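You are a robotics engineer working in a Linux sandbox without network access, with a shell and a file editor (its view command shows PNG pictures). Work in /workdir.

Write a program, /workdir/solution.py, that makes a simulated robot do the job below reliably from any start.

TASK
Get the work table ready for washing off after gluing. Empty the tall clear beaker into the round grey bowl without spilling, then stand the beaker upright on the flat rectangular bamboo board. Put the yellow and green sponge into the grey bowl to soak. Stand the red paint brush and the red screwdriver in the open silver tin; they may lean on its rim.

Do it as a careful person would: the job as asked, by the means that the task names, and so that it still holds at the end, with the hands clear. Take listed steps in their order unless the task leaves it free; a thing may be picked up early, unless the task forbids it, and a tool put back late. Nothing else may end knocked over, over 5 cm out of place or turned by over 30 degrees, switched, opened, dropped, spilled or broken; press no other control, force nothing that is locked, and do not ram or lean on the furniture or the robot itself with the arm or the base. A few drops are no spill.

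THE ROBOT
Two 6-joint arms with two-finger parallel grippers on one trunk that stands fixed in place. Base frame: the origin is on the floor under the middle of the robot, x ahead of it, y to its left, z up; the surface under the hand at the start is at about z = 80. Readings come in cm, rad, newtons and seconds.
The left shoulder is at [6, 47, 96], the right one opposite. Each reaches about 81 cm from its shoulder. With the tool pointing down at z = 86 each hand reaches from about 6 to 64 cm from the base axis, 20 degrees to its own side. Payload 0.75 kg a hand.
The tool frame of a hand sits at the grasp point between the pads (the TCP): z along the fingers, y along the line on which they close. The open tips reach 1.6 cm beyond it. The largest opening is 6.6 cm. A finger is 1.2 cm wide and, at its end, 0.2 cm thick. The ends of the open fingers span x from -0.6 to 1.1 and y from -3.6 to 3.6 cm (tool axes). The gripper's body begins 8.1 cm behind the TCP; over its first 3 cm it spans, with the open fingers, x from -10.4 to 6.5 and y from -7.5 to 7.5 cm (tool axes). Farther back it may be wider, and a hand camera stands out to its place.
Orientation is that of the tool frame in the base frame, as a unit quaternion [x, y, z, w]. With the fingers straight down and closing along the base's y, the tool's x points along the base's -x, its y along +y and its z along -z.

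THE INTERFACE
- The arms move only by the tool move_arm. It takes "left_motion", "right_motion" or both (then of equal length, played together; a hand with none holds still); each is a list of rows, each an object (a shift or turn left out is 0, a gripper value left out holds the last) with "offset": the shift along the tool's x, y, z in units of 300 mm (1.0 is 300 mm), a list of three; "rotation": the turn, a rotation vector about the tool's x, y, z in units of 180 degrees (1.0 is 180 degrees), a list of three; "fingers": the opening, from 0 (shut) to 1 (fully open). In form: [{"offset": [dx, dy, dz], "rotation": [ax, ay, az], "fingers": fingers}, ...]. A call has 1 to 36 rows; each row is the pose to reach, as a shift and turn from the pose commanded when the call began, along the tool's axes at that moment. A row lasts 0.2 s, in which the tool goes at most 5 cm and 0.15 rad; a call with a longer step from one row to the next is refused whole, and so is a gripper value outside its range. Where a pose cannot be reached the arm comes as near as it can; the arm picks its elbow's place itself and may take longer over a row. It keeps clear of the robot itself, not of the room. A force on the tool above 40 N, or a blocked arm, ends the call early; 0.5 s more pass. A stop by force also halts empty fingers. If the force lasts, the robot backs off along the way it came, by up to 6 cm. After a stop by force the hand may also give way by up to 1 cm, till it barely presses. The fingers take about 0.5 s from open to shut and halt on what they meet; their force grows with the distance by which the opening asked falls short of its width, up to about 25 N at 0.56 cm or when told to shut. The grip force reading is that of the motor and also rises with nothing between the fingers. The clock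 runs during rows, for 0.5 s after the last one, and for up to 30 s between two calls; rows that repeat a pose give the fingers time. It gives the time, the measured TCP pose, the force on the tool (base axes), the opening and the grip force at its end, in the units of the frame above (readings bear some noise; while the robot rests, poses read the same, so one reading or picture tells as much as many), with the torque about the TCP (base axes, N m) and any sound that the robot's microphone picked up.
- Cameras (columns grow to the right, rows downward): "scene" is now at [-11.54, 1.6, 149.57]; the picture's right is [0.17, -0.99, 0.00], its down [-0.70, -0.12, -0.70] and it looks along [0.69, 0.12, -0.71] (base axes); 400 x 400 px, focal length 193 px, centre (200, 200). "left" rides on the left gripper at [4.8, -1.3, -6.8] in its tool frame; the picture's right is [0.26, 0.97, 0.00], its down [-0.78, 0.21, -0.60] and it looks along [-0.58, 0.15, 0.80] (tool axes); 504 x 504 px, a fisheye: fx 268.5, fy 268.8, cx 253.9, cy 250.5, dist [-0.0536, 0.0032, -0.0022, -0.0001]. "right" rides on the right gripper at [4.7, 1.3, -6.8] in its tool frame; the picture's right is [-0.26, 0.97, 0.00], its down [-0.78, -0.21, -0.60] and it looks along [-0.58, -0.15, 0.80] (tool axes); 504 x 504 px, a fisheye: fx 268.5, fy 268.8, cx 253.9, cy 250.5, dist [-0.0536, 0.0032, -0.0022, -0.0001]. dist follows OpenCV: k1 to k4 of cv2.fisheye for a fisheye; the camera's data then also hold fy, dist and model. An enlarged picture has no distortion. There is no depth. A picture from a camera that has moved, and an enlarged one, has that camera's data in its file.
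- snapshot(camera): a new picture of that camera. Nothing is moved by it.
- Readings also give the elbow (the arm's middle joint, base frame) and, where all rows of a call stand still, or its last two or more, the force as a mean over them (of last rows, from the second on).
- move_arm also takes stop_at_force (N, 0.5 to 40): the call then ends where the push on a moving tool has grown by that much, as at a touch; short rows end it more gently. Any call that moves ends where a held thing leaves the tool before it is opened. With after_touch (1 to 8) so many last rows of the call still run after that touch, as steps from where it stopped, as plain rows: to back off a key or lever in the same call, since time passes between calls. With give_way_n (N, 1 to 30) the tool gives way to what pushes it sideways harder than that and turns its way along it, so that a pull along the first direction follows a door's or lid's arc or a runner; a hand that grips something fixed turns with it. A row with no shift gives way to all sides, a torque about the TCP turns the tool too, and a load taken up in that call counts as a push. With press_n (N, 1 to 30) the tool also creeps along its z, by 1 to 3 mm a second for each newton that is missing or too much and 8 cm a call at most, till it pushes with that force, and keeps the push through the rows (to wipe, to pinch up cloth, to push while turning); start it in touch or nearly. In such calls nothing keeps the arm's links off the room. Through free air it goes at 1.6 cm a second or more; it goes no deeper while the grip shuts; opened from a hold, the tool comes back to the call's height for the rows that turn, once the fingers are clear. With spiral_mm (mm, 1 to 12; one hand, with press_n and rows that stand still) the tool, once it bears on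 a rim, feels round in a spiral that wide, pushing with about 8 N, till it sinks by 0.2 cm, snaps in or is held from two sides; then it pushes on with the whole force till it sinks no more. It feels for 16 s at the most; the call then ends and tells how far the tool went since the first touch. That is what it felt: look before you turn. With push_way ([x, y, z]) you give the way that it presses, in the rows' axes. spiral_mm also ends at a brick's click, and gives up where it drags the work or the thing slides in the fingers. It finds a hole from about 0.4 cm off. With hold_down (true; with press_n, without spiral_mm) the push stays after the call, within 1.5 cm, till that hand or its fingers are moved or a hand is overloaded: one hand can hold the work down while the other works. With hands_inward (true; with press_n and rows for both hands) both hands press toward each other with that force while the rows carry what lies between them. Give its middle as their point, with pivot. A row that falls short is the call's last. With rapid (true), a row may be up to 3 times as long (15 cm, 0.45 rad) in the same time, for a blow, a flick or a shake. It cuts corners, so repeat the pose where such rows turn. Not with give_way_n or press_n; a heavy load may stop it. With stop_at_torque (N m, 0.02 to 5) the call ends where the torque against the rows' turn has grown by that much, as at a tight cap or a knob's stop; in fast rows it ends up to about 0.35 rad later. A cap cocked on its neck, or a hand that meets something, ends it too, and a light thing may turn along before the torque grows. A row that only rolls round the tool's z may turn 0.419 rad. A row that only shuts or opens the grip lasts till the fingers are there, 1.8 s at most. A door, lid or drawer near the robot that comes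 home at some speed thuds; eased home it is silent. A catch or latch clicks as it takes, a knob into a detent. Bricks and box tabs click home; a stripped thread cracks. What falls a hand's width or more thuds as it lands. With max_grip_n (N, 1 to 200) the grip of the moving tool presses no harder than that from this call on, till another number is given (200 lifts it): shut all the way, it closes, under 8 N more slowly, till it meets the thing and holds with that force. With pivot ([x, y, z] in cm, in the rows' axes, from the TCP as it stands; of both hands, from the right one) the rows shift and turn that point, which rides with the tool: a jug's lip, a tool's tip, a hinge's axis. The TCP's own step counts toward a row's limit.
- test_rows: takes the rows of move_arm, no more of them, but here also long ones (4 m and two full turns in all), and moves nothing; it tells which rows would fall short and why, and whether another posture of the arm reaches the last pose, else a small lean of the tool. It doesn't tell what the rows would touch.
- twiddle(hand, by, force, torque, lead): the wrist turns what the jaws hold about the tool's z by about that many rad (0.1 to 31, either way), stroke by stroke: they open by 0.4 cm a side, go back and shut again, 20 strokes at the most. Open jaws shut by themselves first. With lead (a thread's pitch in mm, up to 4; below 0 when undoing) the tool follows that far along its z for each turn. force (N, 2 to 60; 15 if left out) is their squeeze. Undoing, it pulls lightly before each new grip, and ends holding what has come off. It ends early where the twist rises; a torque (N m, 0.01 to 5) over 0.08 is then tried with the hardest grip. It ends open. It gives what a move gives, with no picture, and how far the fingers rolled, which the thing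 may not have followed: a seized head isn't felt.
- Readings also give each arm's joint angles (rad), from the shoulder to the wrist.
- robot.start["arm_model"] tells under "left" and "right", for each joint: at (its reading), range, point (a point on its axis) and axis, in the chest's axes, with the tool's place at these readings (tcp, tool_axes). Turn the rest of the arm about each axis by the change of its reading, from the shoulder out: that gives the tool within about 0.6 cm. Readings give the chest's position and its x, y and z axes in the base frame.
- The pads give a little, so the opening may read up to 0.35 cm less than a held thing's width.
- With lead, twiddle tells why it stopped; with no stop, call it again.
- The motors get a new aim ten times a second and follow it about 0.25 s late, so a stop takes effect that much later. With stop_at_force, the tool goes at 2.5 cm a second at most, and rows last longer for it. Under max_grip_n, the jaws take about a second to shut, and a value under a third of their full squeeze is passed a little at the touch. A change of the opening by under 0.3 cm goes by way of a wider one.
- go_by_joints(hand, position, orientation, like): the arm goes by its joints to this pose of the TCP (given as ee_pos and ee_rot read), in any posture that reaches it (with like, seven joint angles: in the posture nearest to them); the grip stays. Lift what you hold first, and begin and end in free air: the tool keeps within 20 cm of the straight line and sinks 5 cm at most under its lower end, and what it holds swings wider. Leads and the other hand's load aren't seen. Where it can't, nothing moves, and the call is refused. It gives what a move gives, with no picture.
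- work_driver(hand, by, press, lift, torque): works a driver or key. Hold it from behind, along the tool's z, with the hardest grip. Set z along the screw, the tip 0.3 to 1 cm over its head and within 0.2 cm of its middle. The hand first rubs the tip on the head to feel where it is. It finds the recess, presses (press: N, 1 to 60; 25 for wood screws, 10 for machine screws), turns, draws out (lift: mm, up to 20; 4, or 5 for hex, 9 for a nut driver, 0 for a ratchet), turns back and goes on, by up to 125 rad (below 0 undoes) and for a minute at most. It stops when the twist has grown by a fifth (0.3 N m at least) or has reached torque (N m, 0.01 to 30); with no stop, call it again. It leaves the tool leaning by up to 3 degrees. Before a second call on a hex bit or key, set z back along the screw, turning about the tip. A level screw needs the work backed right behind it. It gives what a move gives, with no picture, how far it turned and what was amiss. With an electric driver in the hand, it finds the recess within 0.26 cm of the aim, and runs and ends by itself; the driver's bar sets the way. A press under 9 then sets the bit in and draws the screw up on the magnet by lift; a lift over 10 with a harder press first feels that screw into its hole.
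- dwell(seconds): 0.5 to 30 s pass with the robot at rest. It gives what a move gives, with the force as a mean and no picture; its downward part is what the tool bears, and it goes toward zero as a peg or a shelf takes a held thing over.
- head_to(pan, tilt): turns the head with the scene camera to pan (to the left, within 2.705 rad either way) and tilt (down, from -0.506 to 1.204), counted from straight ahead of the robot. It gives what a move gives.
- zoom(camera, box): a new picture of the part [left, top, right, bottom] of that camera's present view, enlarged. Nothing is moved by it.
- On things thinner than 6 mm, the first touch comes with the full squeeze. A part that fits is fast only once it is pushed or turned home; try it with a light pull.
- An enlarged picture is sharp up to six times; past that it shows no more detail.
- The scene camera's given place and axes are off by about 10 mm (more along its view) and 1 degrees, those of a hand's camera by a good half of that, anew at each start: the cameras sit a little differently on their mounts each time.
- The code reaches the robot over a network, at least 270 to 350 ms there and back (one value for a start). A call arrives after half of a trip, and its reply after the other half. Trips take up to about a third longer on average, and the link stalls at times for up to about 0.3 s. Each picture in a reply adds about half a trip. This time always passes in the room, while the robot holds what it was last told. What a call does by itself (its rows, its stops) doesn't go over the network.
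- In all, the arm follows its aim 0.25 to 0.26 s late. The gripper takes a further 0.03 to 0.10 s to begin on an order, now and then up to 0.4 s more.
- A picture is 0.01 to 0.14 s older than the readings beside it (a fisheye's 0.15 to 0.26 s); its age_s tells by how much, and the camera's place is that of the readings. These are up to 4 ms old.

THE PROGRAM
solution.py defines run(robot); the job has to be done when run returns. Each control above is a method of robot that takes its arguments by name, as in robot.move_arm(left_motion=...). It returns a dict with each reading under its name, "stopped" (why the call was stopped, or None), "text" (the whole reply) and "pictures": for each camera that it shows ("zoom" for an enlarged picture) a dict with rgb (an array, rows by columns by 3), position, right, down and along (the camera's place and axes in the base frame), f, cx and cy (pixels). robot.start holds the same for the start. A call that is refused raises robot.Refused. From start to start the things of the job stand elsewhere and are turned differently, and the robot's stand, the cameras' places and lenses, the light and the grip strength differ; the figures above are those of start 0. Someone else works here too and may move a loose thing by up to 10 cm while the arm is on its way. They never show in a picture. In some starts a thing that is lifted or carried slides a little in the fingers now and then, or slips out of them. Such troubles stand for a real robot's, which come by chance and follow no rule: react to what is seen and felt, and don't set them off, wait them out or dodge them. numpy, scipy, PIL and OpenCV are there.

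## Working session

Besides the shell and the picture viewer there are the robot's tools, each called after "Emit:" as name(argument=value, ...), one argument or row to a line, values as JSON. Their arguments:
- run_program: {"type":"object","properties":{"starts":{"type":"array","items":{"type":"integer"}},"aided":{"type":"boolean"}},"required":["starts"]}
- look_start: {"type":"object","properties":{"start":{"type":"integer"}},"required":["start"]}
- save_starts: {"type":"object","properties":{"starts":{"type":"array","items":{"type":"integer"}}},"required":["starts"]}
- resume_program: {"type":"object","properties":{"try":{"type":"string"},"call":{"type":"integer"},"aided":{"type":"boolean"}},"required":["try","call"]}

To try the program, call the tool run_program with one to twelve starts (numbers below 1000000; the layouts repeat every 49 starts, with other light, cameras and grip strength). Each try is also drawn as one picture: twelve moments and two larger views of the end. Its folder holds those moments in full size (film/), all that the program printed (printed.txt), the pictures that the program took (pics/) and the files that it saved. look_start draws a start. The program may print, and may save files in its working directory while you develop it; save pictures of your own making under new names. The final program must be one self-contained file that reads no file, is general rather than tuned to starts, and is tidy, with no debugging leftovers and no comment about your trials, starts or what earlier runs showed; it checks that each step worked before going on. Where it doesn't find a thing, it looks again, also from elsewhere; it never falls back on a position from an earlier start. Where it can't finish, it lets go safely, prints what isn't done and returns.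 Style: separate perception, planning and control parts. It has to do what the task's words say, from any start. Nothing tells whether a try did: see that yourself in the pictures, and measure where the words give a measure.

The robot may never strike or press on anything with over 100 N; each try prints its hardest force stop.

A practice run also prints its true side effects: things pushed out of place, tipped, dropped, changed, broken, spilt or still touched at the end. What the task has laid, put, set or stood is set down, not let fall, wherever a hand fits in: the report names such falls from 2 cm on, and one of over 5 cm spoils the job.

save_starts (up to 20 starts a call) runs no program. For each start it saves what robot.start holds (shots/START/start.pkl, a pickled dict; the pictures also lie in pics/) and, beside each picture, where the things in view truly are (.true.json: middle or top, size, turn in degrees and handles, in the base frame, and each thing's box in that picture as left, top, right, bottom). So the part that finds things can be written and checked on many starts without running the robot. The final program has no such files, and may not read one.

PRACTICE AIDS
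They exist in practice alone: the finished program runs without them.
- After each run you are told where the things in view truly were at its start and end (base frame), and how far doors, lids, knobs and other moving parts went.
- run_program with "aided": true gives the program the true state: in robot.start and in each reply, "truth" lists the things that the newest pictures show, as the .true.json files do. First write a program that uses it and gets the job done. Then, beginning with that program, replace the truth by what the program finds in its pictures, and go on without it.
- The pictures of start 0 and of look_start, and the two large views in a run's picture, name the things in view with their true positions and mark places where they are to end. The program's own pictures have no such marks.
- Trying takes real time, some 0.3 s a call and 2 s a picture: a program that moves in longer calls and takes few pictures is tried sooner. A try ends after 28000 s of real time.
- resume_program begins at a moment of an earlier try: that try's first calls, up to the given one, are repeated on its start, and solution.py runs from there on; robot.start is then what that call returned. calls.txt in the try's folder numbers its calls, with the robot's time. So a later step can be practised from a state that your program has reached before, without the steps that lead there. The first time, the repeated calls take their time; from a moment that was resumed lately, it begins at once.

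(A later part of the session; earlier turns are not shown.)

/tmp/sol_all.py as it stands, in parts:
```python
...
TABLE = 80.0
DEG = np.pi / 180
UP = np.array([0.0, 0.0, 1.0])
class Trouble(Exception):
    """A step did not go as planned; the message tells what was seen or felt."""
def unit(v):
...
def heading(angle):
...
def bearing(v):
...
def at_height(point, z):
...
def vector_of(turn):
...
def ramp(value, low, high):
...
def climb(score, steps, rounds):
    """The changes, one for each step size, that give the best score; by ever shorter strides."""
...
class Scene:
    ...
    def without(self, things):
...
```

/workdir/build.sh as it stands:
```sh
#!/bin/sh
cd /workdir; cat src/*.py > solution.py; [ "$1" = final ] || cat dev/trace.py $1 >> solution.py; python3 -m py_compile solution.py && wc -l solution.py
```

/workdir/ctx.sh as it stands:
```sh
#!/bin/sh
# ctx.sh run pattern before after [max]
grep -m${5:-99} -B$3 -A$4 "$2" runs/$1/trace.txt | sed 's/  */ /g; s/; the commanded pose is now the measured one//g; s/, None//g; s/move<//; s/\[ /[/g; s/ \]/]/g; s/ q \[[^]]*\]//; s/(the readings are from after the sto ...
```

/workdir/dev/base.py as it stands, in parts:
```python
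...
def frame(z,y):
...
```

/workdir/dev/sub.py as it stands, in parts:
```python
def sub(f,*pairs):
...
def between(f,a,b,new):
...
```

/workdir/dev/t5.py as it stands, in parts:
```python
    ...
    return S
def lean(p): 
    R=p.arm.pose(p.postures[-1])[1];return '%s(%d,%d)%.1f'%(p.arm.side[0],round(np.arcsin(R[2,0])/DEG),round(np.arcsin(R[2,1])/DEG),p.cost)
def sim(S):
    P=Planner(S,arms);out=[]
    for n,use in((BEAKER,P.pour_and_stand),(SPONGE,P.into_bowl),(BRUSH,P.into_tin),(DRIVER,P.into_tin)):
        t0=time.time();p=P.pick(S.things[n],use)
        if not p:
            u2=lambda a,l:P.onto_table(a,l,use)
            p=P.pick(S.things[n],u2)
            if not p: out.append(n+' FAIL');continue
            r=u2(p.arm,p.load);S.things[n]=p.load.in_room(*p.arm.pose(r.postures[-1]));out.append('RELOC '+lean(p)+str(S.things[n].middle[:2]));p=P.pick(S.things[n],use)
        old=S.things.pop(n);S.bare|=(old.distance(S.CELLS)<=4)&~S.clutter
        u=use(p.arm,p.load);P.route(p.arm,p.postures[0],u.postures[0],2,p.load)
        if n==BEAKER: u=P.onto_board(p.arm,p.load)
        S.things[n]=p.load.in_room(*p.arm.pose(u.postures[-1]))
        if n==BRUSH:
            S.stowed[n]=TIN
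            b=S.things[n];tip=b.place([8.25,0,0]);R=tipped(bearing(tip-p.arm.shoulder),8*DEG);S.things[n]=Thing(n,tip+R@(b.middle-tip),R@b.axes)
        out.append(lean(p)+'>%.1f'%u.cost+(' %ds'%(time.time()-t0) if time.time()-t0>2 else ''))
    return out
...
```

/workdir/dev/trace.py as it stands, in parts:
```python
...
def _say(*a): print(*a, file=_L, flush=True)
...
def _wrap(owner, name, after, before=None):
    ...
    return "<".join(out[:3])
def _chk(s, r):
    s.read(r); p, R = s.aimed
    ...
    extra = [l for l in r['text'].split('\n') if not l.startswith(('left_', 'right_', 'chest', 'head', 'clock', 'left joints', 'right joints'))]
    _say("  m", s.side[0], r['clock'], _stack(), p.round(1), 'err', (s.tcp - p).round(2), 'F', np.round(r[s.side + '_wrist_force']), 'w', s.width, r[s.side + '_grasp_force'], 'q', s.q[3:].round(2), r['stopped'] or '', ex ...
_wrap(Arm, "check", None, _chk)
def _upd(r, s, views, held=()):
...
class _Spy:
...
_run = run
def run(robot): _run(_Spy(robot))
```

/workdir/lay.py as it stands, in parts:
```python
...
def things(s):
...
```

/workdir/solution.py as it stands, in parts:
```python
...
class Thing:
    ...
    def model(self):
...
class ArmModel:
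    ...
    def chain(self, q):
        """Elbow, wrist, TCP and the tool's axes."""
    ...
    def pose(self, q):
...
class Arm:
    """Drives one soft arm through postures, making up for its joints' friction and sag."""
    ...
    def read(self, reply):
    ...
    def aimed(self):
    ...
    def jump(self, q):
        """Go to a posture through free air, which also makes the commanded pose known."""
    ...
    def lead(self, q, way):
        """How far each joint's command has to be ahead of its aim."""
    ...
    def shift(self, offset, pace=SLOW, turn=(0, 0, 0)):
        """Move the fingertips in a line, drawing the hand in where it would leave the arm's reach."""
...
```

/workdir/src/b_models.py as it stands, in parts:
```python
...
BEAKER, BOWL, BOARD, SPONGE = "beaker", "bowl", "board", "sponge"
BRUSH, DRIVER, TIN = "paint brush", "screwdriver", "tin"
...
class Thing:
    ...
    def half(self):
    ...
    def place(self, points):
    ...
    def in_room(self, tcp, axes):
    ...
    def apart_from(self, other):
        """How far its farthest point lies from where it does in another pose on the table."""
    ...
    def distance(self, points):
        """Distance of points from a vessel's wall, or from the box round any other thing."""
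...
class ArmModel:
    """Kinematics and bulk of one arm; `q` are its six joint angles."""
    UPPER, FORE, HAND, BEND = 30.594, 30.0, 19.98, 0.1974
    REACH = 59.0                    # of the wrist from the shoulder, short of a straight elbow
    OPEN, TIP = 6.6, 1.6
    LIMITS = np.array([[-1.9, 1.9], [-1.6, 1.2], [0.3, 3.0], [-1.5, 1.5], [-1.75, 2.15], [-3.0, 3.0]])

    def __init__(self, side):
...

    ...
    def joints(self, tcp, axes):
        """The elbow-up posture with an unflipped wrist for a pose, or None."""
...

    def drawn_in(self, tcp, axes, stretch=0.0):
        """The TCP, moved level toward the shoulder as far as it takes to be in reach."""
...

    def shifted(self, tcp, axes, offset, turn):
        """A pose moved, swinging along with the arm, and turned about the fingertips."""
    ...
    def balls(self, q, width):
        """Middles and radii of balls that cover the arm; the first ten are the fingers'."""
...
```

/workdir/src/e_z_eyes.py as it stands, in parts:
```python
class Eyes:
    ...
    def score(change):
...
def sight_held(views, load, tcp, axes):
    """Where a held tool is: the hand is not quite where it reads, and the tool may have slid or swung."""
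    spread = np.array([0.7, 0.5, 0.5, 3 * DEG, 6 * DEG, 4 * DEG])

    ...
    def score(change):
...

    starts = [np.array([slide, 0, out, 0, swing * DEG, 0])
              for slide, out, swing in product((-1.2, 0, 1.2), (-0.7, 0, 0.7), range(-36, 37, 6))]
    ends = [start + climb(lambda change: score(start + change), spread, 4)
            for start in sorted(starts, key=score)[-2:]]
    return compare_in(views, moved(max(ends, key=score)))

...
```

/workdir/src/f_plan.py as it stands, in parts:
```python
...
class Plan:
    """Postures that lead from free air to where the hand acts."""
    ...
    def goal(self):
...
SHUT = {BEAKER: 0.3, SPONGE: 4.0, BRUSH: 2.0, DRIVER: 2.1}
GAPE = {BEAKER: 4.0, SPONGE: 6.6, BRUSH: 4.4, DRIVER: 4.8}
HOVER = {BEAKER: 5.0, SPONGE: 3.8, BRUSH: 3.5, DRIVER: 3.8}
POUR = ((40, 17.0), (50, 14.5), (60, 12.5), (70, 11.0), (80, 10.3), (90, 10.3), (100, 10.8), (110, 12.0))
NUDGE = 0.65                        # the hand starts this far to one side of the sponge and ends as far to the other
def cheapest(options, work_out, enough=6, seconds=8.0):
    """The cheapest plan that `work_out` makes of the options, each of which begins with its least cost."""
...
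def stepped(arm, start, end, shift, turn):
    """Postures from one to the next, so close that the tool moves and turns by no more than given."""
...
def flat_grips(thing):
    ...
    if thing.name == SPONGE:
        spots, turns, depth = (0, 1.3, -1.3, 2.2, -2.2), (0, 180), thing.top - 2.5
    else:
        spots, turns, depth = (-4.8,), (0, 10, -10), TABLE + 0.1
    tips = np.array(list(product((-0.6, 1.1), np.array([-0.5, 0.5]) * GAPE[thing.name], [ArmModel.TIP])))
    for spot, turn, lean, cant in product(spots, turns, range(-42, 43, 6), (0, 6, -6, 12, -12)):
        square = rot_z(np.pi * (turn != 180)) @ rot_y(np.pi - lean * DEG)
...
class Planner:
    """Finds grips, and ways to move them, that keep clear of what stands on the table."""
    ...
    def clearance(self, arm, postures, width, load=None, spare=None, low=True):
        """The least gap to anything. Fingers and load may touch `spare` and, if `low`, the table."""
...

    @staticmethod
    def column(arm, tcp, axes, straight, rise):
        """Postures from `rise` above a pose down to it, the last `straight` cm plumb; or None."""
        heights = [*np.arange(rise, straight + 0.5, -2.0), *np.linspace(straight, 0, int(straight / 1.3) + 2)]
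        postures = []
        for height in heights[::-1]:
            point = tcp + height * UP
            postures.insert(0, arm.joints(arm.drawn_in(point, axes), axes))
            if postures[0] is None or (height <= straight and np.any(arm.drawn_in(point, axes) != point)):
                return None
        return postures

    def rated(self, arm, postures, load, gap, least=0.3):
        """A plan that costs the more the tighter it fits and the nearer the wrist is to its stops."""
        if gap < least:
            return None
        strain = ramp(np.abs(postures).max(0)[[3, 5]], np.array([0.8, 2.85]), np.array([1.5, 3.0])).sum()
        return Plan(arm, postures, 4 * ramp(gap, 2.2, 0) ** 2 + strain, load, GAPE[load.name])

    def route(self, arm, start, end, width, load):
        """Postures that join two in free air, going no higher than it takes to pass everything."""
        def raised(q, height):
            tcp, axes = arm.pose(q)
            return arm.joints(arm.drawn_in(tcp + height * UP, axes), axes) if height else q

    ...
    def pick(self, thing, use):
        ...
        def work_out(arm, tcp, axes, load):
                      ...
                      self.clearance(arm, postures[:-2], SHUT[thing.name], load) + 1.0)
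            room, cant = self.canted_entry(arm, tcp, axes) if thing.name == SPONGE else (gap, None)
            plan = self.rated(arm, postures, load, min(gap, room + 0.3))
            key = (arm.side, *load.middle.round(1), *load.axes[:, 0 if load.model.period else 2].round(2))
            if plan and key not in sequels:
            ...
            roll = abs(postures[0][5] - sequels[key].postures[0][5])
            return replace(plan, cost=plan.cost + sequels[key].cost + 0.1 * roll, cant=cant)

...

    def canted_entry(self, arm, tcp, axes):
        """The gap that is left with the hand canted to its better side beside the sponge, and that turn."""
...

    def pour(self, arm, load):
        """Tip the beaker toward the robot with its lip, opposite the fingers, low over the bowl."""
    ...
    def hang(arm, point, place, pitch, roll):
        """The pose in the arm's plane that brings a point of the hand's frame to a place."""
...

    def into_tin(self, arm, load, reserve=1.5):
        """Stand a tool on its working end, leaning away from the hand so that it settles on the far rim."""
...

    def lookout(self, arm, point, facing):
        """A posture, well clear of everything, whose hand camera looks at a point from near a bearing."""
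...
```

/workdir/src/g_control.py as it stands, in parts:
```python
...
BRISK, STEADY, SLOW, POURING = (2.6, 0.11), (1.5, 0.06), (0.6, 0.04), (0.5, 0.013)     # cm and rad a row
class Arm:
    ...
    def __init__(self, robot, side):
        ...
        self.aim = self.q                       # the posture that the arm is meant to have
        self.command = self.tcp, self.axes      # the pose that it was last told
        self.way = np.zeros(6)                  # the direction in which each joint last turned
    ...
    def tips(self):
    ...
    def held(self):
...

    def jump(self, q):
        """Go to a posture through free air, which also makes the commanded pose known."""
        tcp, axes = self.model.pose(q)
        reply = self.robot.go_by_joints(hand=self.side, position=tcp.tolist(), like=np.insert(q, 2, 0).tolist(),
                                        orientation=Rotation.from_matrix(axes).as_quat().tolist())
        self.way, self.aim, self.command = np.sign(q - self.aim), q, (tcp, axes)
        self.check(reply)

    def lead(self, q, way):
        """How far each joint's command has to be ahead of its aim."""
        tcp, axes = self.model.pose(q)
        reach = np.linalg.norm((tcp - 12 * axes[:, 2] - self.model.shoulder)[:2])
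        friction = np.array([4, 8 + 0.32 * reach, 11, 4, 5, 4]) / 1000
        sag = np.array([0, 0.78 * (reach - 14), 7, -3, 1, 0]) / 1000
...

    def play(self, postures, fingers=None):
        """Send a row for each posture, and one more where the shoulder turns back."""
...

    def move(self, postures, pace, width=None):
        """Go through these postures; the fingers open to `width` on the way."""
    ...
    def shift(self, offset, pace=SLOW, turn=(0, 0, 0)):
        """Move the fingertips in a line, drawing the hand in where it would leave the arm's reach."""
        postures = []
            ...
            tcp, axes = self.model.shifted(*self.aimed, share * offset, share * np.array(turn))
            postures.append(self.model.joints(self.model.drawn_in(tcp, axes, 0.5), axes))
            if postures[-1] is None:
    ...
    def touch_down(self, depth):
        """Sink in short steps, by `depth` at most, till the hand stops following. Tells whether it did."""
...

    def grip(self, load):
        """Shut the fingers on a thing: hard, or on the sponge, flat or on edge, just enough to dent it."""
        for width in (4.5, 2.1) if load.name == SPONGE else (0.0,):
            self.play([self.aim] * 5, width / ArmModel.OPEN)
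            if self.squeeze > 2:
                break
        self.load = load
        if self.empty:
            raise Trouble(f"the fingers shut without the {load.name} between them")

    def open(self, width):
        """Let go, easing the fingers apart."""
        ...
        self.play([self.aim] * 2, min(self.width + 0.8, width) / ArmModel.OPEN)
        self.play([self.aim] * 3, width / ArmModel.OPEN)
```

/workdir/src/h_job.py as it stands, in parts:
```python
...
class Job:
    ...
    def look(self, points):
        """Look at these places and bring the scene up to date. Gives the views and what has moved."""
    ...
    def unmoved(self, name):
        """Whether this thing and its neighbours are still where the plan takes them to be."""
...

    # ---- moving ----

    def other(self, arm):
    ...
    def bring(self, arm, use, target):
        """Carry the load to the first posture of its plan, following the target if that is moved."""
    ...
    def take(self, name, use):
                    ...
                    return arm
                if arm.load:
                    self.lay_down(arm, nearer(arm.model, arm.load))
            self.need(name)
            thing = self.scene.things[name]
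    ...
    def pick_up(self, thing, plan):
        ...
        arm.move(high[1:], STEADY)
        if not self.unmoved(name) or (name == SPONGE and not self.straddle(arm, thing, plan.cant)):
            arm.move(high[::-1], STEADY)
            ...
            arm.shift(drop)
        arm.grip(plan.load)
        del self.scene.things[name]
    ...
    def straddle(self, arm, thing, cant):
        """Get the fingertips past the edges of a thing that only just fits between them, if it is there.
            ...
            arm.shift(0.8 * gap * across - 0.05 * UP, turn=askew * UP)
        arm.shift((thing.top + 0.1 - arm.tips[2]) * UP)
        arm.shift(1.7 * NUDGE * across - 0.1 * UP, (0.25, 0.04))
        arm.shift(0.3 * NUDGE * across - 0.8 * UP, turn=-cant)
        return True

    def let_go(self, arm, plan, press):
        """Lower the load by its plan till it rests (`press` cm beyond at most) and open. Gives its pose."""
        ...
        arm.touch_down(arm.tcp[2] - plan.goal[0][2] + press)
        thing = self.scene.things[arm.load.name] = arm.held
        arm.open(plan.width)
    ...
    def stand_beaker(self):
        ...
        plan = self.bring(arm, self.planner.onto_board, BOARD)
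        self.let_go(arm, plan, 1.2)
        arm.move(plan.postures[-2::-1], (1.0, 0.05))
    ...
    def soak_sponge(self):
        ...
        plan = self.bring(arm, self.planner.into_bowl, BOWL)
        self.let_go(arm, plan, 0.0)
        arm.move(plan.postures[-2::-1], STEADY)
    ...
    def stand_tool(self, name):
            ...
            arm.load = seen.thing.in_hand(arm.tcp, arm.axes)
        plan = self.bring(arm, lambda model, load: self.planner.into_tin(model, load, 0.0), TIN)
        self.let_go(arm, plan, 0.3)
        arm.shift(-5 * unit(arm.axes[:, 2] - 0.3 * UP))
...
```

View /workdir/pics/a.png

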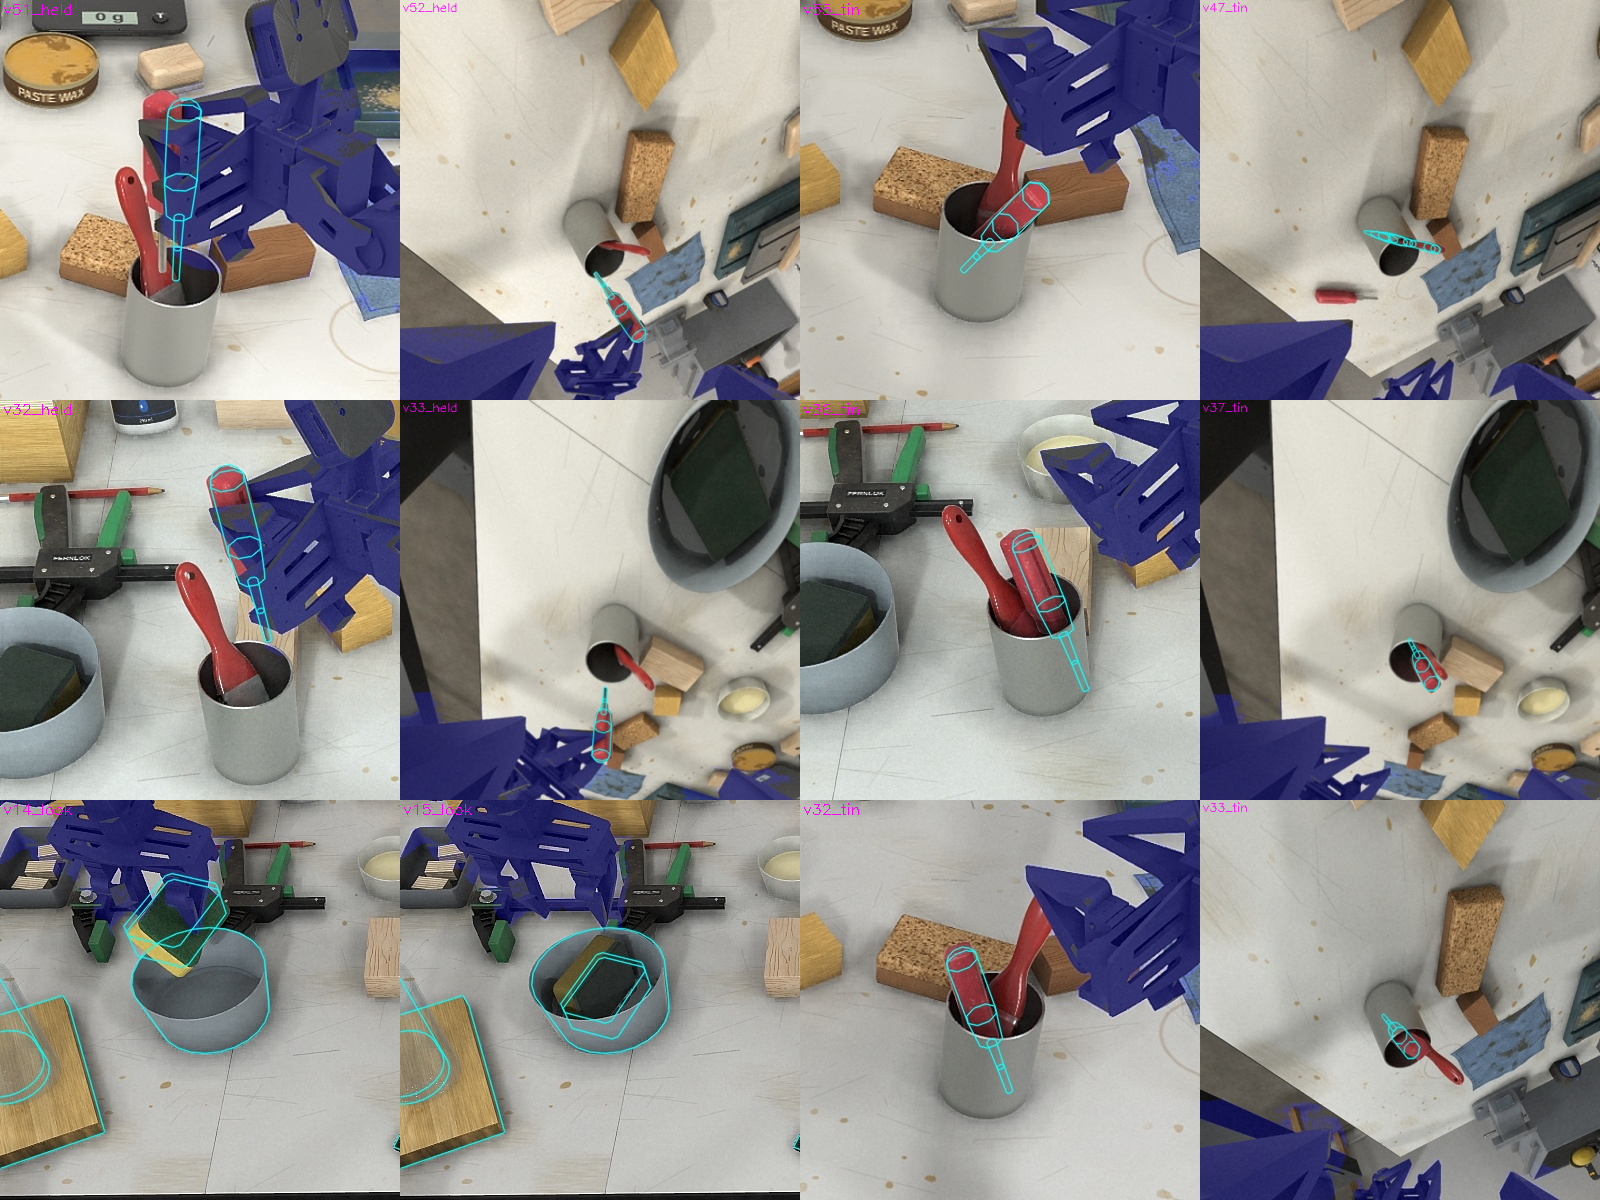

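```bash
cd /workdir && ./ctx.sh 016_start0 "v17" 2 3 1; grep -n " 41.0 s" runs/016_start34/calls.txt; cat > dev/exp_anchor.py <<'EOF'

def run(robot):
    np.set_printoptions(precision=3, suppress=True)
    a = Arm(robot, 'left'); print(a.tcp, a.q, np.linalg.norm(a.model.chain(a.q)[1]-a.model.shoulder), a.model.pose(a.q)[0])
    r = robot.move_arm(left_motion=[{"offset":[0,0,0]}]*2); a.read(r); print('still', a.tcp, r['left_wrist_force'])
    q = a.q; a.jump(q + a.lead(q, 0)); a.aim, a.way = q, np.zeros(6); print('jump', a.tcp)
    for d in ([-2,1.5,1],[-2,1.5,1],[0,0,-2]):
        a.shift(np.array(d, float)); print(a.tcp - a.aimed[0])
EOF
cat src/*.py dev/exp_anchor.py > solution.py
```

```text
look look<unmoved<pick_up v16 
 m l 116.6 shift<straddle [40.5 19.7 86.1] err [0.17 0.06 0.06] F [14. -10. -3.] w 6.6 0.0 ([40.6, 18.7, 81.6])
near ['v17'] sponge match 0.99 seen 0.86 [40.5 18.7 82.2] tilt 3 
 m l 119.2 shift<straddle [40.5 19.7 84.8] err [0.08 0.15 -0.06] F [2. -0. 5.] w 6.6 0.0 ([40.6, 18.7, 81.6])
 m l 121.0 shift<straddle [40.8 18.7 84.7] err [0.04 -0.05 0.15] F [-11. 9. 1.] w 6.6 0.0 ([40.7, 18.2, 81.6])
 m l 123.3 shift<straddle [40.9 18.1 83.9] err [0.12 -0.11 0.17] F [-12. 11. 0.] w 6.6 0.1 ([40.8, 18.0, 81.6])
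22:22 41.0 s move_arm
```

Emit:
resume_program(
  try="016_start34",
  call=22,
)

```text
start 34: the program crashed; ended at 43 s after 2 calls; force stops 1, the hardest at 40 N; side effects: water jug tipped; water jug is still touched; picture: runs/017_start34/film.png
truly, at the start (base frame, cm): tall plastic beaker middle [38.8, 1.1, 86.0], turned 96.0 degrees; grey water bowl middle [60.0, 10.0, 83.0], turned -90.0 degrees; bamboo panel middle [50.3, 29.5, 80.9], turned -30.0 degrees; sponge middle [54.9, -4.4, 81.6]; paint brush middle [42.1, -18.6, 80.6], turned 1.0 degrees; brush tin middle [57.6, -31.3, 84.2], turned 131.0 degrees; grey sander stand middle [76.7, 161.6, 37.5], turned -90.0 degrees; red screwdriver middle [41.9, -38.5, 81.1], turned 170.0 degrees
truly, at the end (base frame, cm): tall plastic beaker middle [65.6, 5.9, 93.9], turned -126.0 degrees; grey water bowl middle [60.0, 10.0, 83.0], turned -90.0 degrees; bamboo panel middle [50.3, 29.5, 80.9], turned -30.0 degrees; sponge middle [54.9, -4.4, 81.6]; paint brush middle [42.1, -18.6, 80.6], turned 1.0 degrees; brush tin middle [57.6, -31.3, 84.2], turned 131.0 degrees; grey sander stand middle [76.7, 161.6, 37.5], turned -90.0 degrees; red screwdriver middle [41.9, -38.5, 81.1], turned 170.0 degrees; green trigger clamp jaw middle [78.2, 9.3, 81.4], slid to 12.0 (shut 0.0, open 15.0); maple glue block middle [67.0, -10.0, 81.6], turned 0.0 degrees; green trigger clamp trigger middle [83.4, 5.1, 81.3], turned to -0.0 degrees (shut 0.0, open 22.0); green trigger clamp middle [73.5, 14.0, 81.7], turned -90.0 degrees; glue dish middle [83.0, -10.0, 81.7], turned -90.0 degrees; bamboo glue block middle [71.0, -17.5, 81.6], turned -62.0 degrees; pencil middle [90.0, 10.0, 80.4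], turned -87.0 degrees; plywood offcut middle [81.0, 36.2, 81.1], turned -99.0 degrees
truly, parts that move: long trigger clamp release button slides from 0 (shut) to 5 (open) mm: -0 at the start, -0 to -0 on the way, -0 at the end; long trigger clamp trigger turns from 0 (shut) to 22 (open) degrees: -0 at the start, -0 to -0 on the way, -0 at the end; long trigger clamp jaw slides from 0 (shut) to 610 (open) mm: 444.8 at the start, 444.8 to 444.8 on the way, 444.8 at the end; front parallel clamp handle turns from -2880 (shut) to 2880 (open) degrees: 0 at the start, 0 to 0 on the way, 0 at the end; side parallel clamp release button slides from 0 (shut) to 5 (open) mm: -0 at the start, -0 to -0 on the way, -0 at the end; side parallel clamp jaw slides from 0 (shut) to 660 (open) mm: 626.3 at the start, 626.3 to 626.3 on the way, 626.3 at the end; front parallel clamp release button slides from 0 (shut) to 5 (open) mm: -0 at the start, -0 to -0 on the way, -0 at the end; green trigger clamp jaw slides from 0 (shut) to 150 (open) mm: 120 at the start, 120 to 120 on the way, 120 at the end
[65.47  6.39 99.54] [0.599 0.834 0.735 0.005 0.661 1.569] 58.418299426693174 [65.467  6.33  99.53 ]
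still [65.47  6.39 99.59] [-26.5, 18.3, -7.1]
Traceback (most recent call last):
  File "solution.py", line 1577, in run
    q = a.q; a.jump(q + a.lead(q, 0)); a.aim, a.way = q, np.zeros(6); print('jump', a.tcp)
             ~~~~~~^^^^^^^^^^^^^^^^^^
  File "solution.py", line 1194, in jump
    self.check(reply)
    ~~~~~~~~~~^^^^^^^
  File "solution.py", line 1230, in check
    raise Trouble(f"the {self.side} hand is {astray:.1f} cm from where it was sent")
<run_path>.Trouble: the left hand is 3.0 cm from where it was sent
```

```bash
cd /workdir && ./ctx.sh 016_start0 "row 3" 0 8 1 | grep "^ m";  ./ctx.sh 016_start14 "row 4" 0 14 1 | grep "^ m" | cut -c1-100; cat > dev/exp_anchor.py <<'EOF'

def run(robot):
    np.set_printoptions(precision=3, suppress=True)
    Arm.check = Arm.read
    a = Arm(robot, 'left'); print(a.tcp)
    def say(t): print(t, a.tcp - a.aimed[0], (a.q - a.aim) * 1000)
    q = a.q; a.jump(q + a.lead(q, 0)); a.aim, a.way = q, np.zeros(6); say('jump')
    for d in ([-2,1.5,1],[-2,1.5,1],[0,0,-2]):
        a.shift(np.array(d, float)); say('shift')
    q = a.aim; a.jump(q + a.lead(q, 0)); a.aim, a.way = q, np.zeros(6); say('jump')
    for d in ([-2,1.5,1],[-2,1.5,1],[0,0,-2]):
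        a.shift(np.array(d, float)); say('shift')
EOF
cat src/*.py dev/exp_anchor.py > solution.py
```

```text
 m l 105.1 shift<recover [40.4 19. 93.1] err [0.28 -0.25 -10.12] F [2. -1. 5.] w 4.68 5.4 stopped in row 3 (left hand): the held thing left the tool ['stopped in row 3 (left hand): the held 
 m l 107.7 travel<pick_up [40.3 19.6 93.3] err [0.25 0.13 0.55] F [-1. -0. -8.] w 6.6 0.2 ([40.6, 18.7, 81.6])
 m l 110.2 travel<pick_up [40.7 18.8 93.3] err [-0.02 -0.16 0.16] F [-13. 11. -2.] w 6.6 0.0 ([40.6, 18.7, 81.6])
 m l 113.5 pick_up<take [40.7 18.8 86.1] err [-0.15 -0.07 0.02] F [2. -3. 5.] w 6.6 0.0 ([40.6, 18.7, 81.6])
 m l 33.8 empty_beaker [67. 22.1 99.3] err [1.74 -0.36 1.51] F [-32. 13. -10.] w 0.33 32.5 stopped i
 m l 37.9 travel<bring [68.9 21.4 101.4] err [0.11 0.05 1.35] F [-32. 14. -12.] w 0.33 33.2 ['stops 
 m l 41.6 empty_beaker [67. 22.1 99.3] err [0. -0.06 1.26] F [18. -9. -4.] w 0.33 32.8 ['stops so fa
 m l 50.2 empty_beaker [63.7 23.5 99.] err [0.18 -0.13 1.11] F [4. -2. 6.] w 0.3 32.9 ['stops so far
 m l 57.6 empty_beaker [60.3 24.9 100.9] err [0.19 -0.14 0.97] F [4. -2. 6.] w 0.3 32.8 ['stops so f
 m l 60.4 empty_beaker [60.3 24.9 100.9] err [0.12 -0.11 0.88] F [2. -1. 5.] w 0.3 32.8 ['stops so f
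 m l 66.5 empty_beaker [68.9 21.4 101.4] err [0.13 -0.13 1.53] F [-31. 13. -10.] w 0.3 33.0 ['stops 
 m l 72.6 travel<bring [46. 42. 103.2] err [0.12 0.08 0.66] F [18. -3. 4.] w 0.3 33.0 ['stops so far
```

Emit:
resume_program(
  try="016_start34",
  call=22,
)

```text
start 34: the program ran to its end; ended at 55 s after 8 calls; force stops 2, the hardest at 40 N; side effects: water jug tipped; water bowl was pushed out of place; water jug is still touched; water jug does not stay where it was left; picture: runs/018_start34/film.png
truly, at the start (base frame, cm): tall plastic beaker middle [38.8, 1.1, 86.0], turned 96.0 degrees; grey water bowl middle [60.0, 10.0, 83.0], turned -90.0 degrees; bamboo panel middle [50.3, 29.5, 80.9], turned -30.0 degrees; sponge middle [54.9, -4.4, 81.6]; paint brush middle [42.1, -18.6, 80.6], turned 1.0 degrees; brush tin middle [57.6, -31.3, 84.2], turned 131.0 degrees; grey sander stand middle [76.7, 161.6, 37.5], turned -90.0 degrees; red screwdriver middle [41.9, -38.5, 81.1], turned 170.0 degrees
truly, at the end (base frame, cm): tall plastic beaker middle [57.4, 11.9, 93.1], turned -125.0 degrees; grey water bowl middle [54.5, 12.4, 83.0], turned -86.0 degrees; bamboo panel middle [50.1, 29.9, 80.9], turned -30.0 degrees; sponge middle [54.9, -4.4, 81.6]; paint brush middle [42.1, -18.6, 80.6], turned 1.0 degrees; brush tin middle [57.6, -31.3, 84.2], turned 131.0 degrees; grey sander stand middle [76.7, 161.6, 37.5], turned -90.0 degrees; red screwdriver middle [41.9, -38.5, 81.1], turned 170.0 degrees; green trigger clamp middle [73.5, 14.0, 81.7], turned -90.0 degrees; green trigger clamp jaw middle [78.2, 9.3, 81.4], slid to 12.0 (shut 0.0, open 15.0); green trigger clamp release button middle [78.7, 3.1, 81.4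], slid to -0.0 (shut 0.0, open 0.5); maple glue block middle [67.0, -10.0, 81.6], turned 0.0 degrees; green trigger clamp trigger middle [83.4, 5.1, 81.3], turned to -0.0 degrees (shut 0.0, open 22.0); bamboo glue block middle [71.0, -17.5, 81.6], turned -62.0 degrees; pencil middle [90.0, 10.0, 80.4], turned -87.0 degrees; glue dish middle [83.0, -10.0, 81.7], turned -90.0 degrees
truly, parts that move: green trigger clamp jaw slides from 0 (shut) to 150 (open) mm: 120 at the start, 120 to 120 on the way, 120 at the end; green trigger clamp release button slides from 0 (shut) to 5 (open) mm: -0 at the start, -0 to -0 on the way, -0 at the end; green trigger clamp trigger turns from 0 (shut) to 22 (open) degrees: -0 at the start, -0 to -0 on the way, -0 at the end
[65.47  6.39 99.54]
jump [-0.057  0.13   0.06 ] [ 0.  0. -7. -2. 14.  0.]
shift [ 1.553 -1.19  -1.25 ] [   1.608  115.509 -176.258    1.335   71.748    0.818]
shift [ 1.823 -1.28  -4.08 ] [  -0.663  143.212 -144.003    9.758   51.789   -7.499]
shift [ 1.913 -1.32  -3.56 ] [  -0.663  139.211 -148.051   12.052   44.836   -7.696]
jump [ 0.113 -0.04  -1.44 ] [-2.663 25.211 -7.051 10.052  2.836 -6.696]
shift [-0.167  0.06  -0.08 ] [-0.799 -1.136  3.421  8.41   3.71  -5.972]
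shift [-0.017  0.04  -0.25 ] [0.216 4.595 0.218 1.856 1.181 0.648]
shift [-0.147  0.09  -0.6  ] [ -1.784   4.379  10.657  23.574  -6.045 -17.973]
```

```bash
cd /workdir/dev && python3 - <<'EOF'
from sub import *
sub('b_models.py','''    REACH = 59.0                    # of the wrist from the shoulder, short of a straight elbow
''','''    EASY, REACH = 55.0, 59.0        # spans from shoulder to wrist; beyond EASY, friction reads as a high force
''')
between('b_models.py','    def drawn_in(','    def shifted(','''    def span(self, tcp, axes):
        return np.linalg.norm(tcp - self.HAND * axes[:, 2] - self.shoulder)

    def drawn_in(self, tcp, axes, span=0.0):
        """The TCP, moved level toward the shoulder till the arm's span is this one or an easy one."""
        wrist = tcp - self.HAND * axes[:, 2] - self.shoulder
        level, span = at_height(wrist, 0), np.clip(span, self.EASY, self.REACH + 0.5)
        return tcp - max(np.linalg.norm(level) - np.sqrt(max(span ** 2 - wrist[2] ** 2, 0)), 0) * unit(level)

''')
between('f_plan.py','''    @staticmethod
    def column(''','    def route(','''    @staticmethod
    def column(arm, tcp, axes, straight, rise, slant=(0, 0, 0)):
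        """Postures from `rise` above a pose down to it, the last `straight` cm in a line; or None."""
        heights = [*np.arange(rise, straight + 0.5, -2.0), *np.linspace(straight, 0, int(straight / 1.3) + 2)]
        span = max(arm.span(tcp, axes), arm.span(tcp + slant + straight * UP, axes))
        postures = []
        for height in heights[::-1]:
            point = tcp + height * UP + np.multiply(slant, min(height / straight, 1))
            postures.insert(0, arm.joints(arm.drawn_in(point, axes, span), axes))
            if postures[0] is None or span > arm.REACH:
                return None
        return postures

    def rated(self, arm, postures, load, gap, least=0.3):
        """A plan that costs the more the tighter it fits and the nearer the joints are to their stops."""
        if gap < least:
            return None
        strain = ramp(np.abs(postures).max(0)[[3, 5]], np.array([0.8, 2.85]), np.array([1.5, 3.0])).sum()
        stretch = max(arm.span(*arm.pose(min(postures, key=lambda q: q[2]))) - arm.EASY, 0) ** 2 / 2
        return Plan(arm, postures, 4 * ramp(gap, 2.2, 0) ** 2 + strain + stretch, load, GAPE[load.name])

''')
sub('f_plan.py','arm.drawn_in(tcp + height * UP, axes), axes) if height','arm.drawn_in(tcp + height * UP, axes, arm.span(tcp, axes)), axes) if height',
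'''            room, cant = self.canted_entry(arm, tcp, axes) if thing.name == SPONGE else (gap, None)
            plan = self.rated(arm, postures, load, min(gap, room + 0.3))
''','''            plan = self.rated(arm, postures, load, gap)
            if plan and thing.name == SPONGE:
                plan = self.with_cant(plan, gap)
''',' + 0.1 * roll, cant=cant)',' + 0.1 * roll)',
"SPONGE: 3.8, BRUSH: 3.5","SPONGE: 4.2, BRUSH: 3.5")
between('f_plan.py','    def canted_entry(','    def pour(self','''    def with_cant(self, plan, gap):
        """A plan to grip the sponge, completed by the better side to cant the hand to; or None."""
        arm, (tcp, axes) = plan.arm, plan.goal
        across, own = unit(at_height(axes[:, 1], 0)), np.arcsin(axes[2, 1])

        def work_out(angle):
            cant, side = np.cross(across, UP) * (angle - own), np.sign(angle) * NUDGE * across
            postures = [arm.joints(*arm.shifted(tcp, axes, aside * side + rise * UP, share * cant))
                        for aside, rise, share in ((-1, HOVER[SPONGE], 1), (-1, 2.5, 1), (0.7, 2.5, 1), (1, 0, 0))]
            if any(q is None for q in postures):
                return None
            room = self.clearance(arm, postures, ArmModel.OPEN, spare=SPONGE) + 0.3
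            entry = self.rated(arm, plan.postures + postures, plan.load, min(gap, room))
            return entry and replace(plan, cost=entry.cost, cant=cant)

        return cheapest([((17 - abs(angle)) / 4, angle * DEG) for angle in (17, -17, 12, -12)], work_out)

''')
sub('f_plan.py','''        spots, turns, depth = (0, 1.3, -1.3, 2.2, -2.2), (0, 180), thing.top - 2.5
    else:
        spots, turns, depth = (-4.8,), (0, 10, -10), TABLE + 0.1
''','''        spots, turns, cants, depth = (0, 1.3, -1.3, 2.2, -2.2), (0, 180), (0, 6, -6), thing.top - 2.5
    else:
        spots, turns, cants, depth = (-4.8,), (0, 10, -10), (0, 6, -6, 12, -12), TABLE + 0.1
''','range(-42, 43, 6), (0, 6, -6, 12, -12)):','range(-42, 43, 6), cants):')
between('f_plan.py','    def into_tin(','    def lookout(','''    def into_tin(self, arm, load):
        """Bring a tool's working end in through the middle of the tin and down to one side.

        The first tool is to lean away from the hand; the second goes where the first one's foot is.
        """
        tin = self.scene.things[TIN].middle
        tip, length = load.place([load.half[0], 0, 0]), load.axes[:, 0]
        tools = [self.scene.things[name] for name, holder in self.scene.stowed.items() if holder == TIN]
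        alone = Planner(self.scene.without(tools), self.arms)
        side, radius = (tools[0].yaw, 2.1) if tools else (bearing(arm.shoulder - tin), 1.2)

        def work_out(foot, lean, skew):
            pitch = np.pi / 2 - lean - np.arcsin(length[2])
            tcp, axes = self.hang(arm, tip, at_height(tin + foot, TABLE + 0.7), pitch, skew - bearing(length))
            postures = self.column(arm, tcp, axes, 9.0, 11.5, -0.7 * foot)
            if postures is None:
                return None
            gap = min(alone.clearance(arm, postures[-1:], GAPE[load.name], spare=load.name),
                      alone.clearance(arm, postures, SHUT[load.name], load))
            plan = self.rated(arm, postures, load, gap + 0.9, 1.1)
            return plan and replace(plan, cost=plan.cost + sum(self.crowding(plan, tool) for tool in tools))

        return cheapest([(abs(turn) / 45 + abs(lean - 10) / 12 + abs(skew) / 25,
                          radius * heading(side + turn * DEG), lean * DEG, skew * DEG)
                         for turn, lean, skew in product(range(-150, 181, 30), (10, 3, -6), (0, 9, -9))], work_out, 60)

    @staticmethod
    def crowding(plan, tool):
        """The cost of the hand's coming near a tool that stands in the tin."""
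        middles, radii = plan.arm.balls(plan.postures[-1], plan.width)
        return 4 * max(1.0 - (tool.distance(middles) - radii).min(), 0) ** 2

''')
sub('e_z_eyes.py','''    starts = [np.array([slide, 0, out, 0, swing * DEG, 0])
              for slide, out, swing in product((-1.2, 0, 1.2), (-0.7, 0, 0.7), range(-36, 37, 6))]
    ends = [start + climb(lambda change: score(start + change), spread, 4)
            for start in sorted(starts, key=score)[-2:]]
''','''    starts = [max((np.array([slide, aside, 0, 0, swing * DEG, 0])
                   for slide, swing in product((-1.2, 0, 1.2), range(-36, 37, 6))), key=score)
              for aside in (-1.5, -0.5, 0.5, 1.5)]
    ends = [start + climb(lambda change: score(start + change), spread, 4) for start in starts]
''','np.array([0.7, 0.5, 0.5, 3 * DEG','np.array([0.9, 0.9, 0.5, 3 * DEG')

between('g_control.py','    def jump(','    def lead(','''    def jump(self, q):
        """Go to a posture through free air, or stay in it, in a way that makes the commanded pose known."""
        way = np.sign(q - self.q)
        tcp, axes = self.model.pose(q + self.lead(q, way))
        reply = self.robot.go_by_joints(hand=self.side, position=tcp.tolist(), like=np.insert(q, 2, 0).tolist(),
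                                        orientation=Rotation.from_matrix(axes).as_quat().tolist())
        self.read(reply)
        self.way, self.aim, self.command = way, q, (tcp, axes)
        if reply["stopped"]:
            self.aim, self.command = self.q, None
            raise Trouble(f"the {self.side} arm {reply['stopped']}")

''')
between('g_control.py','    def play(','    def move(','''    def play(self, postures, fingers=None, restarts=3, **options):
        """Send a row for each posture, and one more where the shoulder turns back."""
        if self.command is None:
            self.jump(self.q)
        states = [(self.aim, self.way)]
        for q in postures:
            aim, way = states[-1]
            turned = np.clip(way + (q - aim) / 0.004, -1, 1)
            if abs(turned[1] - way[1]) > 0.8:
                states.append((aim, way + 0.65 * (turned - way)))
            states.append((q, turned))
        for first in range(1, len(states), 36):
            batch, (origin, frame) = states[first:first + 36], self.command
            commands = [self.model.pose(q + self.lead(q, way)) for q, way in batch]
            rows = [{"offset": (frame.T @ (tcp - origin) / 30).tolist(),
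                     "rotation": (vector_of(frame.T @ axes) / np.pi).tolist(),
                     **({} if fingers is None else {"fingers": float(fingers)})} for tcp, axes in commands]
            reply = self.robot.move_arm(**{f"{self.side}_motion": rows}, **options)
            (self.aim, self.way), self.command = batch[-1], commands[-1]
            if not self.arrived(reply, restarts > 0):
                passed = np.argmin([np.abs(q - self.q).max() for q, _ in batch])
                rest = [q for q, _ in states[first + passed:]]
                self.play(stepped(self.model, self.q, rest[0], *SLOW) + rest[1:], fingers, restarts - 1, **options)
                return

    def arrived(self, reply, may_go_on):
        """Whether a call ran through. False if it was stopped for a harmless reason; else raises Trouble."""
        self.read(reply)
        stop = reply["stopped"] or ("is out of reach" if "out of reach" in reply["text"] else "")
        if stop:
            self.aim, self.command = self.q, None
        if self.load is not None and self.empty:
            raise Trouble(f"the {self.load.name} is no longer between the fingers")
        friction = ("force" in stop and self.model.span(self.tcp, self.axes) > ArmModel.EASY - 1
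                    and abs(reply[f"{self.side}_wrist_force"][2]) < 20)
        if stop and not (may_go_on and (friction or "left the tool" in stop)):
            raise Trouble(f"the {self.side} arm {stop}")
        astray = np.linalg.norm(self.tcp - self.aimed[0])
        if astray > 3:
            raise Trouble(f"the {self.side} hand is {astray:.1f} cm from where it was sent")
        return not stop

''')
sub('g_control.py','''        self.command = self.tcp, self.axes      # the pose that it was last told''','''        self.command = None                     # the pose that it was last told, if that is known''',
'''        postures = []
        for share in''','''        postures, span = [], self.model.span(*self.aimed) + (1.0 if offset[2] > 5 else 6.0)
        for share in''','self.model.drawn_in(tcp, axes, 0.5)','self.model.drawn_in(tcp, axes, span)',
'''drawing the hand in where it would leave the arm's reach."""''','''but for drawing the hand in where a long rise would stretch the arm."""''')
between('g_control.py','    def grip(self','        self.load = load','''    def grip(self, load):
        """Shut the fingers on a thing: hard, or on the sponge just enough to dent it."""
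        width, force = (1.5, 6) if load.name == SPONGE else (0.0, 200)
        self.play([self.aim] * 5, width / ArmModel.OPEN, max_grip_n=force)
        for _ in range(5):
            before = self.width
            self.play([self.aim] * 2)
            if self.width > before - 0.3:
                break
''')
sub('g_control.py','self.play([self.aim] * 3, width / ArmModel.OPEN)','self.play([self.aim] * 3, width / ArmModel.OPEN, max_grip_n=200)')

between('h_job.py','        if not self.unmoved(name) or (name == SPONGE','        arm.grip(plan.load)','''        there = self.unmoved(name) and (name != SPONGE or self.straddle(arm, thing, plan.cant))
        thin = name in (BRUSH, DRIVER)
        if there:
            arm.shift((plan.goal[0][2] + 1.2 * thin - arm.aimed[0][2]) * UP)
        if not there or not self.stayed(thing):
            arm.shift((high[-1:] and arm.model.pose(high[-1])[0][2] - arm.aimed[0][2]) * UP)
            arm.move(high[::-1], STEADY)
            return
        if thin:
            arm.touch_down(2.4)
''')
sub('h_job.py','(high[-1:] and arm.model.pose(high[-1])[0][2] - arm.aimed[0][2])','(plan.goal[0][2] + HOVER[name] - arm.aimed[0][2])',
'''    # ---- moving ----
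''','''    def stayed(self, thing):
        """Whether a thing at the hand is still in its place, but for a nudge."""
        self.look([thing.middle])
        return thing.name in self.scene.things and self.scene.things[thing.name].apart_from(thing) < 2.5

    # ---- moving ----
''','''        arm.shift((thing.top + 0.1 - arm.tips[2]) * UP)
        arm.shift(1.7 * NUDGE * across - 0.1 * UP, (0.25, 0.04))
        arm.shift(0.3 * NUDGE * across - 0.8 * UP, turn=-cant)
''','''        arm.shift((thing.top + 0.2 + 0.6 * abs(arm.axes[2, 0]) - arm.tips[2]) * UP)
        arm.shift(1.7 * NUDGE * across - 0.1 * UP, (0.25, 0.04))
        arm.shift(0.3 * NUDGE * across - 1.0 * UP, turn=-cant)
''','plan = self.bring(arm, lambda model, load: self.planner.into_tin(model, load, 0.0), TIN)','plan = self.bring(arm, self.planner.into_tin, TIN)',
'self.let_go(arm, plan, 1.2)','self.let_go(arm, plan, 1.2, self.scene.things[BOARD])','self.let_go(arm, plan, 0.0)','self.let_go(arm, plan, 0.0, self.scene.things[BOWL])','self.let_go(arm, plan, 0.3)','self.let_go(arm, plan, 0.3, self.scene.things[TIN])',
'''                if arm.load:
                    arm.open(GAPE[arm.load.name])
''','''                arm.open(GAPE[arm.load.name] if arm.load else min(arm.width + 2 * (arm.squeeze > 1), ArmModel.OPEN))
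''')
between('h_job.py','    def let_go(','        thing = self.scene.things[arm.load.name]','''    def let_go(self, arm, plan, press, holder=None):
        """Lower the load by its plan till it rests (`press` cm beyond at most) and open. Gives its pose."""
        standing = arm.load.in_room(*plan.goal).axes[2, 0] < -0.7
        nose = [arm.load.half[0] * standing, 0, 0]
        for q in [*plan.postures[1:-2:1 if standing else 2], plan.postures[-2]][0 if standing else 1:]:
            tcp, axes = arm.model.pose(q)
            drift = at_height(arm.load.in_room(tcp, axes).place(nose) - arm.held.place(nose), 0)
            arm.shift(drift * (np.linalg.norm(drift) > 0.2) + (tcp[2] - arm.aimed[0][2]) * UP)
        if holder and not self.stayed(holder):
            arm.move(plan.postures[-3::-1], SLOW)
            raise Trouble(f"the {holder.name} was moved")
        arm.touch_down(arm.tcp[2] - plan.goal[0][2] + press)
''')
s=open('trace.py').read()
s=s.replace('def _chk(s, r):','def _chk(s, r, *a):').replace('_wrap(Arm, "check"','_wrap(Arm, "arrived"').replace("'q', s.q[3:].round(2), r['stopped'] or '', extra or ''","'sp %.1f' % s.model.span(s.tcp, s.axes), 'STOP ' + r['stopped'][:60] if r['stopped'] else '', [e for e in extra if not e.startswith('stop')] or ''")
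s=s.replace("def run(robot): _run(_Spy(robot))","""def run(robot):
    import resource; resource.setrlimit(resource.RLIMIT_CPU, (400, 400))
    _run(_Spy(robot)); _say("cpu", round(_time.process_time()))""")
open('trace.py','w').write(s)
open('only_sponge.py','a').write('''
_S=[]
def _snap(r, s, *a, **k):
    if _sys._getframe(2).f_code.co_name in ("straddle", "pick_up"):
        _S.append(s.robot.snapshot(camera=s.side)["pictures"][s.side]["rgb"][40:340, 110:410, ::-1]); cv2.imwrite("seq.jpg", np.hstack(_S[-5:]))
_wrap(Arm, "shift", _snap)
''')
s=open('t5.py').read()
s=s.replace("'%s(%d,%d)%.1f'%(","'%s(%d,%d)%.1f s%.1f'%(").replace("/DEG),p.cost)","/DEG),p.cost,sp(p))").replace("def lean(p): ","def sp(p): return max(p.arm.span(*p.arm.pose(q)) for q in p.postures)\ndef lean(p): ").replace("out.append(lean(p)+'>%.1f'%u.cost+","out.append('' if p.cost<2 else lean(p)+'>%.1f s%.1f'%(u.cost,sp(u))+")
open('t5.py','w').write(s)
EOF
cd ..; timeout 500 python3 dev/t5.py | grep "("
```

```text
2  | l(-30,6)7.5 s56.2>1.6 s53.8 3s |  | 
3  | l(-12,0)2.6 s55.4>1.2 s55.0 |  | 
4  | l(42,0)8.3 s55.9>2.4 s55.1 3s |  | 
6  | l(-6,0)2.1 s55.9>1.0 s54.8 |  | 
7  | l(6,6)5.3 s56.9>0.8 s55.1 |  | 
8  | l(-6,0)2.2 s55.0>1.5 s56.0 |  | 
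9  | l(24,0)5.2 s56.0>1.7 s54.6 2s | r(-12,0)2.2 s47.9>0.0 s35.5 | 
10  | l(-6,0)2.5 s56.2>1.0 s55.3 |  | 
11  | l(-30,0)5.1 s55.4>1.9 s51.5 3s |  | 
12  | l(-6,0)2.2 s52.2>1.5 s56.0 | r(-30,0)5.3 s55.6>1.1 s45.0 | 
13  | l(-30,0)4.9 s55.6>1.7 s55.1 3s | l(0,0)2.0 s55.2>1.8 s55.7 | 
14  | RELOC r(-36,-6)16.1 s57.8[39.  0.] | l(12,0)2.4 s55.0>1.2 s55.1 23s |  | 
15  | l(-6,0)2.4 s55.7>1.5 s56.0 2s | l(-24,0)5.0 s56.4>0.7 s55.5 | r(0,0)3.1 s55.0>1.7 s46.8
16  | l(0,6)4.0 s56.4>0.8 s55.3 |  | 
20  | l(-6,0)6.9 s58.0>1.6 s55.0 |  | 
21  |  | r(-18,0)3.8 s54.1>0.0 s41.7 | 
22  | l(-12,0)2.5 s55.4>1.2 s52.7 |  | 
23  | l(18,0)4.8 s56.7>1.4 s55.1 2s |  | 
24  | l(12,0)2.7 s55.8>1.1 s55.1 |  | 
26  | l(0,0)4.8 s57.7>0.9 s55.0 |  | 
28  | l(-18,0)3.8 s55.9>1.5 s48.8 |  | 
31  | RELOC r(-42,0)16.9 s58.6[39.  3.] | l(-6,0)2.1 s55.0>1.5 s56.0 17s |  | 
33  |  | r(-24,0)2.6 s55.0>0.1 s44.0 | 
34  | RELOC r(30,0)19.1 s59.0[39.  3.] | l(18,0)5.4 s52.7>3.1 s55.0 25s |  | 
35  | l(18,0)3.4 s55.6>1.3 s55.1 |  | 
36  |  |  | r(0,0)3.6 s50.3>2.7 s40.9
37  | l(-12,0)4.1 s51.7>1.9 s52.1 2s |  | r(-12,0)4.4 s54.0>1.7 s40.7
38  | l(-42,6)10.0 s56.2>2.2 s49.4 2s |  | 
39  | l(-36,6)9.6 s56.6>1.8 s53.8 3s |  | r(-18,-6)4.7 s56.2>0.0 s41.1
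40  | l(-12,0)3.1 s56.2>1.2 s52.7 |  | 
43  | l(24,0)5.0 s56.2>1.7 s55.0 |  | 
44  | l(-30,0)5.0 s55.0>1.9 s55.0 2s |  | 
45  |  | r(-12,6)3.8 s55.0>0.0 s40.9 | 
46  | l(-42,6)9.2 s55.4>2.2 s53.6 2s | r(24,0)5.2 s42.9>0.0 s43.4 | 
48  | l(6,0)2.1 s55.6>1.0 s55.1 | r(-24,0)3.9 s52.2>0.1 s45.0 | 
```

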